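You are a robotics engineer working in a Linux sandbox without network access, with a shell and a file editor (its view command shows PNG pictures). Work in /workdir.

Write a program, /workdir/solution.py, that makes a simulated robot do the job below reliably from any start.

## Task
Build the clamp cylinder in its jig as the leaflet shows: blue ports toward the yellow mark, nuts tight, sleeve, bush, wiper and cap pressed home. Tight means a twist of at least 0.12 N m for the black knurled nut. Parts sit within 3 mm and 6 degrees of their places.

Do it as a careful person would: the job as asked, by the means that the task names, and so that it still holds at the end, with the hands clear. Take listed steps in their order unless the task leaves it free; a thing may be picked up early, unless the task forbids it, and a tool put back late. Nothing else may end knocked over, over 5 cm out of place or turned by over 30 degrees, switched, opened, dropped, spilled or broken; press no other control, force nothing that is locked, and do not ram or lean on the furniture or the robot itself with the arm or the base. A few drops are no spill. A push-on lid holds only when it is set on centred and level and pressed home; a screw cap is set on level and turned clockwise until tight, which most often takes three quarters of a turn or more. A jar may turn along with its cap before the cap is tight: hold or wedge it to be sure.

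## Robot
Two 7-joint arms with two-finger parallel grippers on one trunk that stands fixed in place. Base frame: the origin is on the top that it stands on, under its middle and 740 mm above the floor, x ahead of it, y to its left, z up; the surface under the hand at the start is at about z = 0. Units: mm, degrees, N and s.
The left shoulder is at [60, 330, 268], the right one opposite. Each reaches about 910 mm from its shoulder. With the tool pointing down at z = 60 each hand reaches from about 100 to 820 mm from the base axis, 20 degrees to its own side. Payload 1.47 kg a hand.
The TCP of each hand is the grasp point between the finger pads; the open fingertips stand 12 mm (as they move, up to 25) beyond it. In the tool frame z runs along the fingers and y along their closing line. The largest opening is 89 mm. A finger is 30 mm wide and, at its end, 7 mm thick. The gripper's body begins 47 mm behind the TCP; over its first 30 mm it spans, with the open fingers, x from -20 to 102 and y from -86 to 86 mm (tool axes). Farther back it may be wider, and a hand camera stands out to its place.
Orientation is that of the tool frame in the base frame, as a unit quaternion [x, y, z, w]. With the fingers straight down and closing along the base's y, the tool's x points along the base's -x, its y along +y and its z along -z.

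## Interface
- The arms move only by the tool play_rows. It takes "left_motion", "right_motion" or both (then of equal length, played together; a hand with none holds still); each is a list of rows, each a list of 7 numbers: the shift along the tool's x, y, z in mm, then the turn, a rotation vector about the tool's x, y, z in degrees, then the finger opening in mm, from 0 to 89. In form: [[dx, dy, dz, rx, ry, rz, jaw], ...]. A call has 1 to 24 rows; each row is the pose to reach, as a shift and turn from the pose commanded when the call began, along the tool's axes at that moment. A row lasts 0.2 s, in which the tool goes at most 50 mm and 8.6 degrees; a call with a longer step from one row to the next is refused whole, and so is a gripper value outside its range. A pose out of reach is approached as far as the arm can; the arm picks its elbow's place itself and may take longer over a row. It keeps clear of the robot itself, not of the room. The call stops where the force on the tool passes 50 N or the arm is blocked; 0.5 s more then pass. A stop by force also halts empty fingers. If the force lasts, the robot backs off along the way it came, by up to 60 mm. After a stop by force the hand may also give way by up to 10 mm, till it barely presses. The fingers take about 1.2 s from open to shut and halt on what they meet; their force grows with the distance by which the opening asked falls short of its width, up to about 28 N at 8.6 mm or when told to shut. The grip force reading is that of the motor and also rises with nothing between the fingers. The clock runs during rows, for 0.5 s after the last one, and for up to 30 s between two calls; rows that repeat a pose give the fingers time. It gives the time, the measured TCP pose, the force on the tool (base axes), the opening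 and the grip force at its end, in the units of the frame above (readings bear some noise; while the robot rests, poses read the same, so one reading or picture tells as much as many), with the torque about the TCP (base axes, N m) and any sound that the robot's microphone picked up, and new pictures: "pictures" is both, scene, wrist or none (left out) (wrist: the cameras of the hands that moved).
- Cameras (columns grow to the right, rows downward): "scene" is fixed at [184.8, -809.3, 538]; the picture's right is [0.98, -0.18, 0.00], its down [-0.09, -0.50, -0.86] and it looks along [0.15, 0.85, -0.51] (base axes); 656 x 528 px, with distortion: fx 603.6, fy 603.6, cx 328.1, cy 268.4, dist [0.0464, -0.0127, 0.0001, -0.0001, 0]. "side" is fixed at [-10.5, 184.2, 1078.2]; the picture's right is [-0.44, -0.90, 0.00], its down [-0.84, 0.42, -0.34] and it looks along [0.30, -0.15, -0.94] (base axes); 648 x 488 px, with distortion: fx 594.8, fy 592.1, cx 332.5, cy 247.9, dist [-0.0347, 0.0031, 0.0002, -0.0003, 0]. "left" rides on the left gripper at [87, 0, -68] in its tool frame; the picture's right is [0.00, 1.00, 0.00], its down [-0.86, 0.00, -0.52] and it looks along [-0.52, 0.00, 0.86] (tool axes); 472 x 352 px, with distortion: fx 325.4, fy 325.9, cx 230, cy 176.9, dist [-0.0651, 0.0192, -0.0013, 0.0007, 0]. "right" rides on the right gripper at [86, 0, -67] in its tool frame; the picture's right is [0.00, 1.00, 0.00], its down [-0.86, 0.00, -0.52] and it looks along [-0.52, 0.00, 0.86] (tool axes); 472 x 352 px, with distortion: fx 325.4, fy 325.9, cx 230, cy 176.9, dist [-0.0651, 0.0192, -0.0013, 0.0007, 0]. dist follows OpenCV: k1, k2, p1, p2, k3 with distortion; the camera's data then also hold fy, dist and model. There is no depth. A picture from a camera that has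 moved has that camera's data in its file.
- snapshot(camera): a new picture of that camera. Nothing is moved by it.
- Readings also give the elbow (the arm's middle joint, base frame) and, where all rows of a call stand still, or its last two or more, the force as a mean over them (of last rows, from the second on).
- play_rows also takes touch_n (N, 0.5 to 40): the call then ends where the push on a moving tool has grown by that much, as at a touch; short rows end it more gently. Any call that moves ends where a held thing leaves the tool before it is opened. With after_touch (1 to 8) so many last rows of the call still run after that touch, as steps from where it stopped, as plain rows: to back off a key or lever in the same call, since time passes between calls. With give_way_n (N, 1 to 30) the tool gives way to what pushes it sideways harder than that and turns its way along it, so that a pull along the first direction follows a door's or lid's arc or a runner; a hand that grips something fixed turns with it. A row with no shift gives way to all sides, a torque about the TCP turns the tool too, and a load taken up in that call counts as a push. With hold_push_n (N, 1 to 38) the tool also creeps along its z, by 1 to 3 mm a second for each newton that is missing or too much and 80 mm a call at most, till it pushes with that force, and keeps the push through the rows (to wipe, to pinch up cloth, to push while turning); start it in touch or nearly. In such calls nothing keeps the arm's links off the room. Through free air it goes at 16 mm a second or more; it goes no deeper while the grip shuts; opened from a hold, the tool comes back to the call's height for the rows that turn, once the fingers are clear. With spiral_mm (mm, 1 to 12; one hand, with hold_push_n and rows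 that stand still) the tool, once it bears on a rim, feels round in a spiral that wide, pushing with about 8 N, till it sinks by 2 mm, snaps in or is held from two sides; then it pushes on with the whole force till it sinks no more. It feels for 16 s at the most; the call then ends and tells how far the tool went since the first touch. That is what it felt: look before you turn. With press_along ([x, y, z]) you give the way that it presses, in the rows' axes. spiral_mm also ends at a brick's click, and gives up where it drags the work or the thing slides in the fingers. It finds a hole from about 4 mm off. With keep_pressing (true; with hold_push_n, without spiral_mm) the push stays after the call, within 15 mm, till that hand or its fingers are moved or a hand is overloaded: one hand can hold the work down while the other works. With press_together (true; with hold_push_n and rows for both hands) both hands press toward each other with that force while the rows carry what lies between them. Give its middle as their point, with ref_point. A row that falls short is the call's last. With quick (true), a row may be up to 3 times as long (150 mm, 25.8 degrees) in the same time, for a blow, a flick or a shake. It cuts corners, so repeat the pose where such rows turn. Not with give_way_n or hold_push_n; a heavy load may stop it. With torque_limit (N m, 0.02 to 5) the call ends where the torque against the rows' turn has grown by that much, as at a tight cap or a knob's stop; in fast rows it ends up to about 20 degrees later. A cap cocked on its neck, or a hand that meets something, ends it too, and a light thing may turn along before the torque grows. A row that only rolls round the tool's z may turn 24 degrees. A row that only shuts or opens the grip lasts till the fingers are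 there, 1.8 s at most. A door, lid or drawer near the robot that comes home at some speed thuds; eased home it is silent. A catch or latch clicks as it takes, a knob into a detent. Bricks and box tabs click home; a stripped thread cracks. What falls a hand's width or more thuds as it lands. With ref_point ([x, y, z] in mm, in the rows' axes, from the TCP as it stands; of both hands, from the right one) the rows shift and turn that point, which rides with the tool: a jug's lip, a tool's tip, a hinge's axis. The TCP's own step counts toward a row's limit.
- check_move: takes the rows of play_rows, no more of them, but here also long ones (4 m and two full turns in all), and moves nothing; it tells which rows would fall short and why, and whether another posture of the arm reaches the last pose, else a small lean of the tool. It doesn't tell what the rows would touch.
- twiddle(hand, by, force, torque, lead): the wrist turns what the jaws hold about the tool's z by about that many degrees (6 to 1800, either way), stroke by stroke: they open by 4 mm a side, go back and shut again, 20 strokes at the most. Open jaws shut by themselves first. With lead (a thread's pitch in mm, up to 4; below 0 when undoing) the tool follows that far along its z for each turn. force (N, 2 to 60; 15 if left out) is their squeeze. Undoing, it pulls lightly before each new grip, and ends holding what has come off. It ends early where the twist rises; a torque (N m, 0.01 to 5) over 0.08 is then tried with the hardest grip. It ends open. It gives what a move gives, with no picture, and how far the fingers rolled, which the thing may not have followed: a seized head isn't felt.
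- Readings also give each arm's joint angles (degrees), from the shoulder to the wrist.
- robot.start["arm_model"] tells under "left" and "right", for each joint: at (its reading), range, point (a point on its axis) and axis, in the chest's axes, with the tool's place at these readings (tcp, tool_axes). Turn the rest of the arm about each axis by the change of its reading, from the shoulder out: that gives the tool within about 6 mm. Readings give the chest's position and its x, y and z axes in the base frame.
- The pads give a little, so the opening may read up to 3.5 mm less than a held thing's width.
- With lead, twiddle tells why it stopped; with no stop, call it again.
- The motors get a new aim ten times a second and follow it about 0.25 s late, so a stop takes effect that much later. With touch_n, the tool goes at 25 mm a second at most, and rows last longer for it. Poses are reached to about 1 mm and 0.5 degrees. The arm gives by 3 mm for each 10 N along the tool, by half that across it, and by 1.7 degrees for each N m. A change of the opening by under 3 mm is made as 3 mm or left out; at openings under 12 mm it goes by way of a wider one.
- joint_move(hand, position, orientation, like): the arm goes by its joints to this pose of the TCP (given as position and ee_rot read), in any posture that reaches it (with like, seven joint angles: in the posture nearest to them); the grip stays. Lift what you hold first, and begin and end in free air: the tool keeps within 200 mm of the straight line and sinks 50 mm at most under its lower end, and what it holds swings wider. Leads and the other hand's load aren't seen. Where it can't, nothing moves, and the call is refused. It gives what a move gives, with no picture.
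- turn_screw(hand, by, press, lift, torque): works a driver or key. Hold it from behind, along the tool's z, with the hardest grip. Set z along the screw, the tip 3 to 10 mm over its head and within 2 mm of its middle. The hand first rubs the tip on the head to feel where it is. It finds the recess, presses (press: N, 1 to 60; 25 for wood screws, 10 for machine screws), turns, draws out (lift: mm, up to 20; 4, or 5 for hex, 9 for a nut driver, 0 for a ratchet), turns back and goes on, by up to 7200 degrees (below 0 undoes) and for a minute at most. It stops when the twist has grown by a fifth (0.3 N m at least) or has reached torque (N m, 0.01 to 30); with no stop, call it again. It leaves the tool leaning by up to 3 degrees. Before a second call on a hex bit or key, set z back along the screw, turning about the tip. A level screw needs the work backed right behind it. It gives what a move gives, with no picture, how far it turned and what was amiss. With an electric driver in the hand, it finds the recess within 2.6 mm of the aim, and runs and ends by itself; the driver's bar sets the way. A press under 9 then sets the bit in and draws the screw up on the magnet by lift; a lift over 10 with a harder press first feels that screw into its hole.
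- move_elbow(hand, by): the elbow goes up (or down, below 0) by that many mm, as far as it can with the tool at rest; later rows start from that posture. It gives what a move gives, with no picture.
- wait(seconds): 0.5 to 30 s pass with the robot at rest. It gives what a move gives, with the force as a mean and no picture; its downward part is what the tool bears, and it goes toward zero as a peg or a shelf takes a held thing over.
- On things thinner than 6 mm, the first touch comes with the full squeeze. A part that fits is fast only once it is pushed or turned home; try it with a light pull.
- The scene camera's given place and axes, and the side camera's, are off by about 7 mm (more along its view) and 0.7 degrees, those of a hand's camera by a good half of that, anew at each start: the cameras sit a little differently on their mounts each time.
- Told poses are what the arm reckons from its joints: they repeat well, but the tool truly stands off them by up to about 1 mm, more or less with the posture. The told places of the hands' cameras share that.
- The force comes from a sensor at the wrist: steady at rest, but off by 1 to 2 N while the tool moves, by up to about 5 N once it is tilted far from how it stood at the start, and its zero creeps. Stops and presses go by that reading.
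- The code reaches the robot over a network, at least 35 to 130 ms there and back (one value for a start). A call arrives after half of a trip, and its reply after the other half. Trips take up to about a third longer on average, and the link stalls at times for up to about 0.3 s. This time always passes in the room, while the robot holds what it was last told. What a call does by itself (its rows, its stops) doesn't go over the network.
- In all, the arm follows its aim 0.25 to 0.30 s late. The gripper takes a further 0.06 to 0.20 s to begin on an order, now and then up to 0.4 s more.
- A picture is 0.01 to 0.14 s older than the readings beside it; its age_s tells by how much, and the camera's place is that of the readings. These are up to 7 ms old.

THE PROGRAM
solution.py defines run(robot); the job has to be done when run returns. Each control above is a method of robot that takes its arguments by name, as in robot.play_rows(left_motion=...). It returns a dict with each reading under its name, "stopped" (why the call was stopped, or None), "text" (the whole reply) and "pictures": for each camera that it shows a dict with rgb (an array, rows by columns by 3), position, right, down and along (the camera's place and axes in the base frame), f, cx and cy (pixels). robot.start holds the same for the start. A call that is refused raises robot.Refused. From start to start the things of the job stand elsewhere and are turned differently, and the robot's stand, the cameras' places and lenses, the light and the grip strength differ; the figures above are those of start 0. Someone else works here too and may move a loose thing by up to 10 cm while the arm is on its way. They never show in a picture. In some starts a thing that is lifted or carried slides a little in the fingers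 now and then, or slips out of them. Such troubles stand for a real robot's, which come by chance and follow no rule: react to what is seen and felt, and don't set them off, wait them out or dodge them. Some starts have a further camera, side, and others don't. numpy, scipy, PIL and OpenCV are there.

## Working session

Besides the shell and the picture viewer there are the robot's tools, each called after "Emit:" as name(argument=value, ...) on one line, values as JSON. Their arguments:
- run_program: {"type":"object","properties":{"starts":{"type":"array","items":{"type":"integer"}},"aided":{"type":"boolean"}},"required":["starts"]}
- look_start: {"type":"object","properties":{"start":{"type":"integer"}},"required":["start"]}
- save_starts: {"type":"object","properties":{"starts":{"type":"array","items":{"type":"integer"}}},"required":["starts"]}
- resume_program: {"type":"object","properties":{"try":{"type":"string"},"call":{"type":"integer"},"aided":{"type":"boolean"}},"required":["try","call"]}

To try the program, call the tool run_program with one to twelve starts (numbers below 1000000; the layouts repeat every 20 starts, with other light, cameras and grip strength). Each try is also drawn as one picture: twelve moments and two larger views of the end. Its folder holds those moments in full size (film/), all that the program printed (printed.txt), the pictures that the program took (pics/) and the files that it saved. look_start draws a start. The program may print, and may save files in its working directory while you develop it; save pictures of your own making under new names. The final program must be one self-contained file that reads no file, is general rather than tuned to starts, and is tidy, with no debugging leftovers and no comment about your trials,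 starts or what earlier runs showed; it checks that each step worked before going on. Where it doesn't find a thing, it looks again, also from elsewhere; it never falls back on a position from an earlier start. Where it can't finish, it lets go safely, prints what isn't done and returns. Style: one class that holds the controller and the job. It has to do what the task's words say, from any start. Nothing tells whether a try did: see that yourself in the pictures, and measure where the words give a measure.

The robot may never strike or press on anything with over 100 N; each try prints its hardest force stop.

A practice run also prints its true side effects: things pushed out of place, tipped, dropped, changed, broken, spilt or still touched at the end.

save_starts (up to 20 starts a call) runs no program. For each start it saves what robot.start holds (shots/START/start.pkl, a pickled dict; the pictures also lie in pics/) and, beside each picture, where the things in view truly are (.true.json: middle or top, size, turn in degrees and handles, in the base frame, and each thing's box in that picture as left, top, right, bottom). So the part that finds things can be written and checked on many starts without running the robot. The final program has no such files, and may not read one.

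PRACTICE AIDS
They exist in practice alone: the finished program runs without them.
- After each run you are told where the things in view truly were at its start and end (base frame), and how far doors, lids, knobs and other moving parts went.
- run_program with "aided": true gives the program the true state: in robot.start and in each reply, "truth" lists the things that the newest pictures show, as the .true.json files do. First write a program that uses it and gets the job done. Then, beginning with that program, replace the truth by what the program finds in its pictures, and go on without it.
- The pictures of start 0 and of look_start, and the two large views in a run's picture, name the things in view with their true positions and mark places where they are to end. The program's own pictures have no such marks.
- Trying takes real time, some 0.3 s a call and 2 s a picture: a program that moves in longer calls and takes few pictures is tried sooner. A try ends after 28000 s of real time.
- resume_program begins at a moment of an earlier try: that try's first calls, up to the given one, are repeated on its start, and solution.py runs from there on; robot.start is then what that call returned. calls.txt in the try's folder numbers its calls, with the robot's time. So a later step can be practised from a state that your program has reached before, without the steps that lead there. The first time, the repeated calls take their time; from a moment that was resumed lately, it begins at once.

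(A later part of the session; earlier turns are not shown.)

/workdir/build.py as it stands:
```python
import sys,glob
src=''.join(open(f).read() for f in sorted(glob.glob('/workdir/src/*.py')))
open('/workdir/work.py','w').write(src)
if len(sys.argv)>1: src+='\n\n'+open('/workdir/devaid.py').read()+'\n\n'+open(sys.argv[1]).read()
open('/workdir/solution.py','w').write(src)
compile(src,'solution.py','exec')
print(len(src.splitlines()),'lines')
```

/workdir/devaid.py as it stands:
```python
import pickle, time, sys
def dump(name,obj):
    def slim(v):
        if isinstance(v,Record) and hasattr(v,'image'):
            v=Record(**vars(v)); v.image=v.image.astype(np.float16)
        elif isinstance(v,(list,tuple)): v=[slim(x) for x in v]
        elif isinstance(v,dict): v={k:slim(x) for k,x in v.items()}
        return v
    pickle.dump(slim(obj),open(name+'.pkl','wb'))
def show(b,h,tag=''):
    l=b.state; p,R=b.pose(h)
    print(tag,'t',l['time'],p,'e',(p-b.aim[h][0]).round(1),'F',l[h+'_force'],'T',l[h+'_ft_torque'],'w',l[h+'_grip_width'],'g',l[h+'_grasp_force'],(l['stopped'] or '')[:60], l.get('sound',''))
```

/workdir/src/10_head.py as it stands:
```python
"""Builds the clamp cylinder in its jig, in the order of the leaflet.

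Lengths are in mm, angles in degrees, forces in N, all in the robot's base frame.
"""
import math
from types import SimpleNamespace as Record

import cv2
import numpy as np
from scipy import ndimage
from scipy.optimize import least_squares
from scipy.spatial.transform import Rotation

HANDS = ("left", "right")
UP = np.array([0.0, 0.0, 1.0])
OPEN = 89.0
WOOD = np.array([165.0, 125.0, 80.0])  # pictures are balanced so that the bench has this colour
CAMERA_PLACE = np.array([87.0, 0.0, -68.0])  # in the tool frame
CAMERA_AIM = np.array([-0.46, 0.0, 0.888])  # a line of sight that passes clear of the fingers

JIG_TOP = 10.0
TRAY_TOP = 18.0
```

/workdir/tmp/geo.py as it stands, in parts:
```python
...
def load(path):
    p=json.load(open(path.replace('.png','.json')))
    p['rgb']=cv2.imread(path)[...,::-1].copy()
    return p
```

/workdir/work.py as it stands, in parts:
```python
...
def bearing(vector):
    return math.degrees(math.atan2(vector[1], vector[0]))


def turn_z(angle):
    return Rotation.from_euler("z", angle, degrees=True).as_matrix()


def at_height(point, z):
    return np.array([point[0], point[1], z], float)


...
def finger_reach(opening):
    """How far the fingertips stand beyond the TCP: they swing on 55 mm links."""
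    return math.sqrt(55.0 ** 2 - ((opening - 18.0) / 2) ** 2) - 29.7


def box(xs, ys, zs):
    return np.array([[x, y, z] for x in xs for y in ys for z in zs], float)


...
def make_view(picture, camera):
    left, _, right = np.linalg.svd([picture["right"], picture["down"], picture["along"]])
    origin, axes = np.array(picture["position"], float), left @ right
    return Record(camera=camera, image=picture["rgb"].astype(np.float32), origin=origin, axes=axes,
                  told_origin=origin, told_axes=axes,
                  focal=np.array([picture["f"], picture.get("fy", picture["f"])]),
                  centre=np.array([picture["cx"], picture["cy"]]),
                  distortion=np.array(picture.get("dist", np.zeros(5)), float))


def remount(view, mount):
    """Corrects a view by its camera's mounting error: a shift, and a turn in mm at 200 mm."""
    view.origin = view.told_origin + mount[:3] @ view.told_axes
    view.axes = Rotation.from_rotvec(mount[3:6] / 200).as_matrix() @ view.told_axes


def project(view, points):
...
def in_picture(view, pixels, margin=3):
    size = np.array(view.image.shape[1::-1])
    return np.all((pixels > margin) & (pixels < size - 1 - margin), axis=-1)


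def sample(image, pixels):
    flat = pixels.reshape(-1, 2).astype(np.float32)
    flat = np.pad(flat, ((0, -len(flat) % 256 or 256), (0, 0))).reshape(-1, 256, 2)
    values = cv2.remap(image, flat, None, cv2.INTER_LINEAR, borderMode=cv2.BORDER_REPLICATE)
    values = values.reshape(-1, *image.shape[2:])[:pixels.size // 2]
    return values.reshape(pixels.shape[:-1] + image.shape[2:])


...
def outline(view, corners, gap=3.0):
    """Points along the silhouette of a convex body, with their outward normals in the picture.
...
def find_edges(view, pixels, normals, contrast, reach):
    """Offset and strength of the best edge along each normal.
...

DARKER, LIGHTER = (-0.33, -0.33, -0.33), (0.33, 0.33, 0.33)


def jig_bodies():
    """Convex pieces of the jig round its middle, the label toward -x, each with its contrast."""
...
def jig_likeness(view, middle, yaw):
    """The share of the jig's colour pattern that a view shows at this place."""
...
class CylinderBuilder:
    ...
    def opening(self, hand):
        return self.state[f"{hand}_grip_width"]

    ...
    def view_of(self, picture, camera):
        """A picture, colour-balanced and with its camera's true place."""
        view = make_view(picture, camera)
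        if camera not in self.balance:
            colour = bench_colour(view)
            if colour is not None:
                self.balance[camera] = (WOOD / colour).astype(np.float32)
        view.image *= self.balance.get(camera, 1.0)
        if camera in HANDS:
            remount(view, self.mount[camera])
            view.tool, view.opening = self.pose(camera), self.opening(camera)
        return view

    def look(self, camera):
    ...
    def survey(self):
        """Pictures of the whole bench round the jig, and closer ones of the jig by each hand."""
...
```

```bash
cd /workdir; cat >> src/30_camera.py <<'E'
def match_edges(view, bodies, reach, least=8.0, gap=2.5, ignore_fingers=True):
    """Pairs the outlines of (corners, contrast) bodies with the picture's edges near them."""
    columns, base, seen = [], 0, 0
    for corners, contrast in bodies:
        first, second, share, normals = outline(view, corners, gap)
        pixels = project(view, corners[first] + share[:, None] * (corners[second] - corners[first]))
        visible = in_picture(view, pixels)
        if ignore_fingers:
            visible &= sample(view.blocked, pixels) == 0
        offsets, strengths = find_edges(view, pixels, normals, contrast, reach)
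        keep = visible & (strengths > least)
        columns.append([a[keep] for a in (first + base, second + base, share, normals,
                                          pixels + offsets[:, None] * normals, strengths)])
        base, seen = base + len(corners), seen + visible.sum()
    first, second, share, normals, targets, strengths = map(np.concatenate, zip(*columns))
    return Record(first=first, second=second, share=share[:, None], normals=normals, targets=targets,
                  strengths=strengths, seen=seen)


def edge_errors(view, bodies, match):
    corners = np.vstack([corners for corners, _ in bodies])
    points = corners[match.first] + match.share * (corners[match.second] - corners[match.first])
    return np.sum((project(view, points) - match.targets) * match.normals, axis=1)


def placed(bodies, position, axes):
    return [(corners @ axes.T + position, contrast) for corners, contrast in bodies]


def soften(errors, scale):
    """Errors whose squares add up to a loss that gives little weight to outliers."""
    return np.sign(errors) * scale * np.sqrt(np.log1p((errors / scale) ** 2))


# ---------------------------------------------------------------- the fingers in a hand's pictures

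FINGER=[13.6,1.0,1.5,7.0]
def finger_bodies(opening):
    """The fingers' silhouettes in the tool frame."""
    pad, tip = opening / 2, finger_reach(opening)
    a,b,c,d=FINGER
    corners = np.array([[-a, pad, tip - 22], [-a, pad, tip - b], [a, pad, tip - b],
                        [15, pad + 1.8, tip - c], [15, pad + d, tip - c], [15, pad + d, tip - 11]])
    return [(corners * [1, side, 1], DARKER) for side in (-1, 1)]


def finger_mask(view):
    """Where the fingers hide the scene."""
    mask = np.zeros(view.image.shape[:2], np.uint8)
    if view.camera in HANDS:
        pad, tip = view.opening / 2, finger_reach(view.opening)
        finger = np.vstack([box((-15.5, 16), (pad - 1, pad + 8.5), [tip + 0.5]),
                            box((-15.5, 16), (pad - 1, pad + 15), [tip - 30]),
                            box((-15.5, 16), (pad - 3, pad + 30), [tip - 60])])
        for side in (-1, 1):
            pixels = project(view, finger * [1, side, 1] @ view.tool[1].T + view.tool[0])
            cv2.fillConvexPoly(mask, cv2.convexHull(pixels.round().astype(np.int32)), 255)
    return mask


def in_tool_frame(view, told_mount):
    """The same view with the tool as its frame."""
    return Record(**{**vars(view), "told_origin": told_mount[0], "told_axes": told_mount[1]})


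E
python3 - <<'E'
s=open('/workdir/src/40_jig.py').read()
s=s.replace('''DARKER, LIGHTER = (-0.33, -0.33, -0.33), (0.33, 0.33, 0.33)


''','')
open('/workdir/src/40_jig.py','w').write(s)
s=open('/workdir/src/10_head.py').read()
s=s.replace('''
JIG_TOP''','''
# Contrasts: weights on red, green and blue that rise from outside a shape to inside it.
DARKER, LIGHTER, GREYER = (-0.33, -0.33, -0.33), (0.33, 0.33, 0.33), (-0.485, 0.0, 1.0)

JIG_TOP''',1)
open('/workdir/src/10_head.py','w').write(s)
s=open('/workdir/src/60_class.py').read()
s=s.replace('''self.opening(camera)
        return view''','''self.opening(camera)
        view.blocked = finger_mask(view)
        return view''')
open('/workdir/src/60_class.py','w').write(s)
E
cat >> devaid.py <<'E'
def undump(path):
    def fat(v):
        if isinstance(v,Record) and hasattr(v,'image'):
            v.image=v.image.astype(np.float32)
            if not hasattr(v,'blocked'): v.blocked=finger_mask(v)
        elif isinstance(v,(list,tuple)): v=[fat(x) for x in v]
        elif isinstance(v,dict): v={k:fat(x) for k,x in v.items()}
        return v
    return fat(pickle.load(open(path,'rb')))
E
python3 build.py; cat > tmp/fcal.py <<'E'
import sys,glob; sys.path.insert(0,'/workdir')
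import work
from work import *
exec(open('/workdir/devaid.py').read())
np.set_printoptions(precision=2,suppress=True,linewidth=200)
def calib(views,jig,fing=True,freeF=False):
    # one hand
    tm=(np.mean([v.tool[1].T@(v.told_origin-v.tool[0]) for v in views],0), Rotation.from_matrix([v.told_axes@v.tool[1] for v in views]).mean().as_matrix())
    fv=[in_tool_frame(v,tm) for v in views[:6]]
    jv=[v for v in views if jig_likeness(v,jig.middle,jig.yaw)>0.55]
    JB=jig_bodies()
    x=np.r_[np.zeros(6),jig.middle[:2],jig.yaw,[13.6,1.0,1.5,7.0],np.zeros(3*len(jv))]
    def setup(x):
        work.FINGER[:]=x[9:13]
        for v in fv: remount(v,x[:6])
        for k,v in enumerate(jv): remount(v,x[:6]); v.origin=v.origin+x[13+3*k:16+3*k]
        return placed(JB,at_height(x[6:8],0),turn_z(x[8])),finger_bodies(88.7)
    for it,reach in enumerate((24,12,8,5,3,2,2)):
        J,F=setup(x)
        mj=[match_edges(v,J,min(reach,8),12) for v in jv] if it>0 else []
        mf=[match_edges(v,F,reach,20,ignore_fingers=False) for v in fv]
        sc=max(0.4,reach/6)
        def res(x,split=False):
            J,F=setup(x)
            a=[soften(edge_errors(v,J,m),sc)/np.sqrt(len(m.first))*12 for v,m in zip(jv,mj)]
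            b=[soften(edge_errors(v,F,m),sc)/np.sqrt(len(m.first)*len(fv))*20 for v,m in zip(fv,mf)]
            if split: return [edge_errors(v,J,m) for v,m in zip(jv,mj)],[edge_errors(v,F,m) for v,m in zip(fv,mf)]
            return np.concatenate(a+b+[x[:6]/[5,5,8,1.5,1.5,1.5],(x[6:9]-np.r_[jig.middle[:2],jig.yaw])/20,(x[9:13]-[13.6,1,1.5,7])*(0.1 if it>2 else 10),x[13:]/0.6])
        x=least_squares(res,x,max_nfev=8).x
    a,b=res(x,True)
    print(x[:6],x[6:9],x[9:13],len(jv),np.median(abs(np.concatenate(a))).round(2),np.median(abs(np.concatenate(b))).round(2),x[13:].std().round(2),tm[0])
    return x
X=[]
for f in sorted(glob.glob('/workdir/runs/*/survey.pkl')):
    D=undump(f); print(f)
    for h in HANDS: X.append(calib([v for v in D['views'] if v.camera==h],D['jig'])[9:13])
print(np.mean(X,0),np.std(X,0))
E
time OMP_NUM_THREADS=1 python3 tmp/fcal.py
```

```text
556 lines
/workdir/runs/008_start0/survey.pkl
[ 3.98 -2.03 -2.33  0.97 -1.31  0.63] [350.62  48.95  -0.06] [13.34  2.83  1.85  8.27] 5 0.14 0.09 0.19 [ 87.35  -0.12 -67.98]
[ -0.57   1.04 -10.89  -0.37  -1.12   0.03] [349.56  50.84   0.07] [13.07  2.75  1.43  8.25] 6 0.16 0.07 0.21 [ 87.23  -0.01 -67.19]
/workdir/runs/008_start18/survey.pkl
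[-1.51 -3.81 -3.04  1.09 -1.45 -0.27] [549.4   49.75  90.08] [13.36  3.23  2.4   8.13] 5 0.19 0.09 0.15 [ 86.54   0.41 -68.62]
[ 1.07  1.17  8.26 -0.45 -1.5   0.79] [550.84  50.04  90.01] [13.49  2.78  2.    8.25] 6 0.18 0.1 0.35 [ 86.87   0.88 -68.86]
/workdir/runs/008_start3/survey.pkl
[ 3.5   0.02  4.39  0.38 -0.66 -0.23] [249.68 149.65   0.01] [13.48  2.83  2.    8.22] 6 0.2 0.1 0.22 [ 86.68   0.32 -68.24]
[ 0.05  0.98  0.23  0.16 -0.56  0.51] [251.06 149.1    0.06] [13.88  2.69  2.09  8.07] 4 0.19 0.09 0.14 [ 86.42   0.71 -68.9 ]
[13.44  2.85  1.96  8.2 ] [0.24 0.18 0.29 0.08]
real	0m8.682s
user	0m8.512s
sys	0m0.096s
```

```bash
cd /workdir; cat > tmp/a.py <<'E'
import sys,glob; sys.path.insert(0,'/workdir')
from work import *
exec(open('/workdir/devaid.py').read())
np.set_printoptions(precision=2,suppress=True,linewidth=200)
for f in sorted(glob.glob('/workdir/runs/*/survey.pkl'))[:2]:
    D=undump(f); print(f)
    for h in HANDS:
        vs=[v for v in D['views'] if v.camera==h]
        Rm=Rotation.from_matrix([v.told_axes@v.tool[1] for v in vs]).mean().as_matrix()
        A=np.vstack([np.c_[v.told_axes.T@Rm,np.eye(3)] for v in vs]); y=np.concatenate([v.told_origin-v.tool[0] for v in vs])
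        s=np.linalg.lstsq(A,y,rcond=None)[0]; print(h,s,(A@s-y).std())
        s=np.linalg.lstsq(A[:,:3],y,rcond=None)[0]; print(h,s,(A[:,:3]@s-y).std())
        for v in vs: print('   ',round(bearing(v.tool[1][:,1])-90),(v.told_axes.T@Rm).T@(v.told_origin-v.tool[0]), Rotation.from_matrix(Rm.T@v.told_axes@v.tool[1]).as_rotvec(degrees=True))
E
python3 tmp/a.py
```

```text
/workdir/runs/008_start0/survey.pkl
left [ 86.29  -0.02 -67.59   0.19  -1.11   0.83] 0.12875656632383078
left [ 87.35  -0.12 -67.98] 0.48190278697303646
    16 [ 86.6   -1.11 -68.49] [-0.06  0.06  0.09]
    61 [ 87.53  -0.67 -67.94] [-0.16 -0.03  0.01]
    86 [ 87.25  -0.25 -68.27] [-0.02 -0.03 -0.03]
    75 [ 87.45  -0.8  -67.69] [0.17 0.04 0.  ]
    -240 [ 87.75   0.41 -67.86] [ 0.02 -0.09 -0.01]
    -225 [ 87.65   0.72 -67.71] [0.06 0.06 0.02]
    -210 [ 87.2    0.86 -67.87] [-0.02 -0.   -0.07]
right [ 86.12   0.17 -66.67  -0.49   0.93   0.95] 0.1803996794248903
right [ 87.23  -0.01 -67.19] 0.43245219693043907
    -45 [ 87.62   0.04 -67.13] [ 0.04 -0.06  0.03]
    -77 [ 87.05   0.02 -67.59] [0.04 0.01 0.09]
    -52 [ 87.36   0.44 -66.91] [ 0.05  0.05 -0.01]
    -7 [ 87.02   1.16 -67.59] [ 0.03  0.02 -0.04]
    -90 [ 87.35  -0.62 -67.03] [-0.01  0.01 -0.03]
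    -75 [ 87.41   0.46 -66.8 ] [-0.07  0.06  0.04]
    -150 [ 86.72  -0.96 -67.53] [ 0.01  0.   -0.02]
    -105 [ 87.27  -0.58 -66.96] [-0.09 -0.1  -0.07]
/workdir/runs/008_start18/survey.pkl
left [ 86.63  -0.08 -67.74  -0.93   0.33   0.7 ] 0.1287758002252934
left [ 86.54   0.41 -68.62] 0.3941689520712055
    30 [ 87.2    0.63 -68.47] [-0.03  0.02  0.02]
    55 [ 87.19   0.92 -68.21] [ 0.03  0.06 -0.05]
    -260 [ 86.38   0.99 -68.5 ] [-0.06  0.04 -0.05]
    -195 [ 86.41  -0.24 -69.15] [ 0.05 -0.11  0.01]
    -195 [ 85.99  -0.24 -68.72] [ 0.04 -0.02  0.01]
    -210 [ 86.1    0.22 -68.71] [-0.01  0.05  0.02]
    -255 [ 86.49   0.56 -68.6 ] [-0.03 -0.04  0.04]
right [ 86.79  -0.06 -68.38   1.19   0.08   0.51] 0.17219926699813648
right [ 86.87   0.88 -68.86] 0.4320115464152797
    -90 [ 87.1    1.14 -68.88] [-0.06  0.03  0.04]
    -92 [ 86.83   1.08 -69.31] [ 0.06 -0.04  0.  ]
    -67 [ 86.39   0.87 -69.07] [ 0.05 -0.03  0.04]
    -22 [ 86.1    0.63 -69.04] [-0.07  0.03 -0.  ]
    -30 [ 86.24   0.46 -69.37] [-0.01  0.01 -0.05]
    -75 [ 86.94   1.31 -68.78] [ 0.08  0.11 -0.05]
    -105 [ 87.26   1.18 -68.34] [-0.02 -0.06  0.02]
    -150 [ 88.12   0.4  -68.11] [-0.02 -0.05  0.01]
```

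```bash
cd /workdir && ls && wc -l src/*.py && cat src/10_head.py src/20_geometry.py
```

```text
__pycache__
build.py
devaid.py
devlib.py
pics
runs
shots
solution.py
src
start0
tmp
work.py
   27 src/10_head.py
  106 src/20_geometry.py
  192 src/30_camera.py
   44 src/40_jig.py
  187 src/60_class.py
  556 total
"""Builds the clamp cylinder in its jig, in the order of the leaflet.

Lengths are in mm, angles in degrees, forces in N, all in the robot's base frame.
"""
import math
from types import SimpleNamespace as Record

import cv2
import numpy as np
from scipy import ndimage
from scipy.optimize import least_squares
from scipy.spatial.transform import Rotation

HANDS = ("left", "right")
UP = np.array([0.0, 0.0, 1.0])
OPEN = 89.0
WOOD = np.array([165.0, 125.0, 80.0])  # pictures are balanced so that the bench has this colour
CAMERA_PLACE = np.array([87.0, 0.0, -68.0])  # in the tool frame
CAMERA_AIM = np.array([-0.46, 0.0, 0.888])  # a line of sight that passes clear of the fingers

# Contrasts: weights on red, green and blue that rise from outside a shape to inside it.
DARKER, LIGHTER, GREYER = (-0.33, -0.33, -0.33), (0.33, 0.33, 0.33), (-0.485, 0.0, 1.0)

JIG_TOP = 10.0
TRAY_TOP = 18.0


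# ---------------------------------------------------------------- geometry

def wrap(angle, period=360.0):
    return (angle + period / 2) % period - period / 2


def unit(vector):
    return np.asarray(vector, float) / np.linalg.norm(vector)


def heading(angle):
    return np.array([math.cos(math.radians(angle)), math.sin(math.radians(angle)), 0.0])


def bearing(vector):
    return math.degrees(math.atan2(vector[1], vector[0]))


def turn_z(angle):
    return Rotation.from_euler("z", angle, degrees=True).as_matrix()


def at_height(point, z):
    return np.array([point[0], point[1], z], float)


def apart(a, b):
    """Distance between two points, seen from above."""
    return math.hypot(a[0] - b[0], a[1] - b[1])


def tool_axes(yaw, lean=0.0):
    """Tool frame with the camera facing `yaw`; a positive lean raises the camera."""
    return turn_z(yaw) @ Rotation.from_euler("y", 180 + lean, degrees=True).as_matrix()


def finger_reach(opening):
    """How far the fingertips stand beyond the TCP: they swing on 55 mm links."""
    return math.sqrt(55.0 ** 2 - ((opening - 18.0) / 2) ** 2) - 29.7


def box(xs, ys, zs):
    return np.array([[x, y, z] for x in xs for y in ys for z in zs], float)


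def circle(radius, z=0.0, count=48):
    angles = np.arange(count) * 2 * np.pi / count
    return np.c_[radius * np.cos(angles), radius * np.sin(angles), np.full(count, z)]


def cylinder(radius, low, high, count=48):
    return np.vstack([circle(radius, low, count), circle(radius, high, count)])


# ---------------------------------------------------------------- arm kinematics

def forward_kinematics(arm, angles):
    """Joint places, joint axes, TCP and tool axes for each row of joint angles."""
    turn, shift = np.tile(np.eye(3), (len(angles), 1, 1)), np.tile(arm.chest, (len(angles), 1))
    places, axes = [], []
    for k, (point, axis) in enumerate(zip(arm.point, arm.axis)):
        places.append(turn @ point + shift)
        axes.append(turn @ axis)
        step = Rotation.from_rotvec(np.outer(angles[:, k] - arm.at[k], axis), degrees=True)
        turn = turn @ step.as_matrix()
        shift = places[-1] - turn @ point
    return np.stack(places, 1), np.stack(axes, 1), turn @ arm.tcp + shift, turn @ arm.tool


def posture_cost(arm, angles):
    """Cost and its gradient: the elbow likes to be up, and every joint off its stops."""
    weights = np.array([0, 0, 1, 0, 0.3, 0, 0.1]) / 90.0 ** 2
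    low = np.maximum(arm.range[:, 0] + 25 - angles, 0) / 15
    high = np.maximum(angles - arm.range[:, 1] + 25, 0) / 15
    cost = (weights * angles ** 2 + low ** 2 + high ** 2).sum(1)
    return cost, 2 * weights * angles + 2 * (high - low) / 15


def inverse_kinematics(arm, positions, frames, seeds=None):
    """Joint angles for each pose, their cost (inf where out of reach) and the joints' places."""
    if seeds is None:
        sense = arm.axis[0, 2]
        out = positions - 200 * frames[:, :, 2] - arm.point[0]
        azimuth = np.degrees(np.arctan2(out[:, 1], out[:, 0]))
        yaw = np.degrees(np.arctan2(-frames[:, 0, 1], frames[:, 1, 1]))
        seeds = np.tile([0.0, 5, 0, 110, 0, 70, 0], (len(positions), 1))
        seeds[:, 0] = sense * azimuth
        seeds[:, 6] = np.clip(wrap(sense * (azimuth - yaw) - 180), -160, 160)
    angles = np.array(seeds, float)
    for step in range(41):
        places, axes, tcp, tool = forward_kinematics(arm, angles)
        twist = Rotation.from_matrix(frames @ tool.transpose(0, 2, 1)).as_rotvec()
        error = np.c_[(positions - tcp) / 250, twist]
        if step == 40:
            break
        jacobian = np.concatenate([np.cross(axes, tcp[:, None] - places) / 250, axes], 2)
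        normal = jacobian.transpose(0, 2, 1) @ jacobian + 2e-3 * np.eye(6)
        drift = np.clip(-posture_cost(arm, angles)[1] * (8.0 if step < 32 else 0.0), -0.15, 0.15)
        wanted = error - np.einsum("nji,nj->ni", jacobian, drift)
        change = np.degrees(drift + (jacobian @ np.linalg.solve(normal, wanted[..., None]))[..., 0])
        change *= np.minimum(1, 20 / (np.abs(change).max(1, keepdims=True) + 1e-9))
        angles = np.clip(angles + change, arm.range[:, 0] + 3, arm.range[:, 1] - 3)
    cost = np.where(np.linalg.norm(error, axis=1) < 0.004, posture_cost(arm, angles)[0], np.inf)
    return angles, cost, places
```

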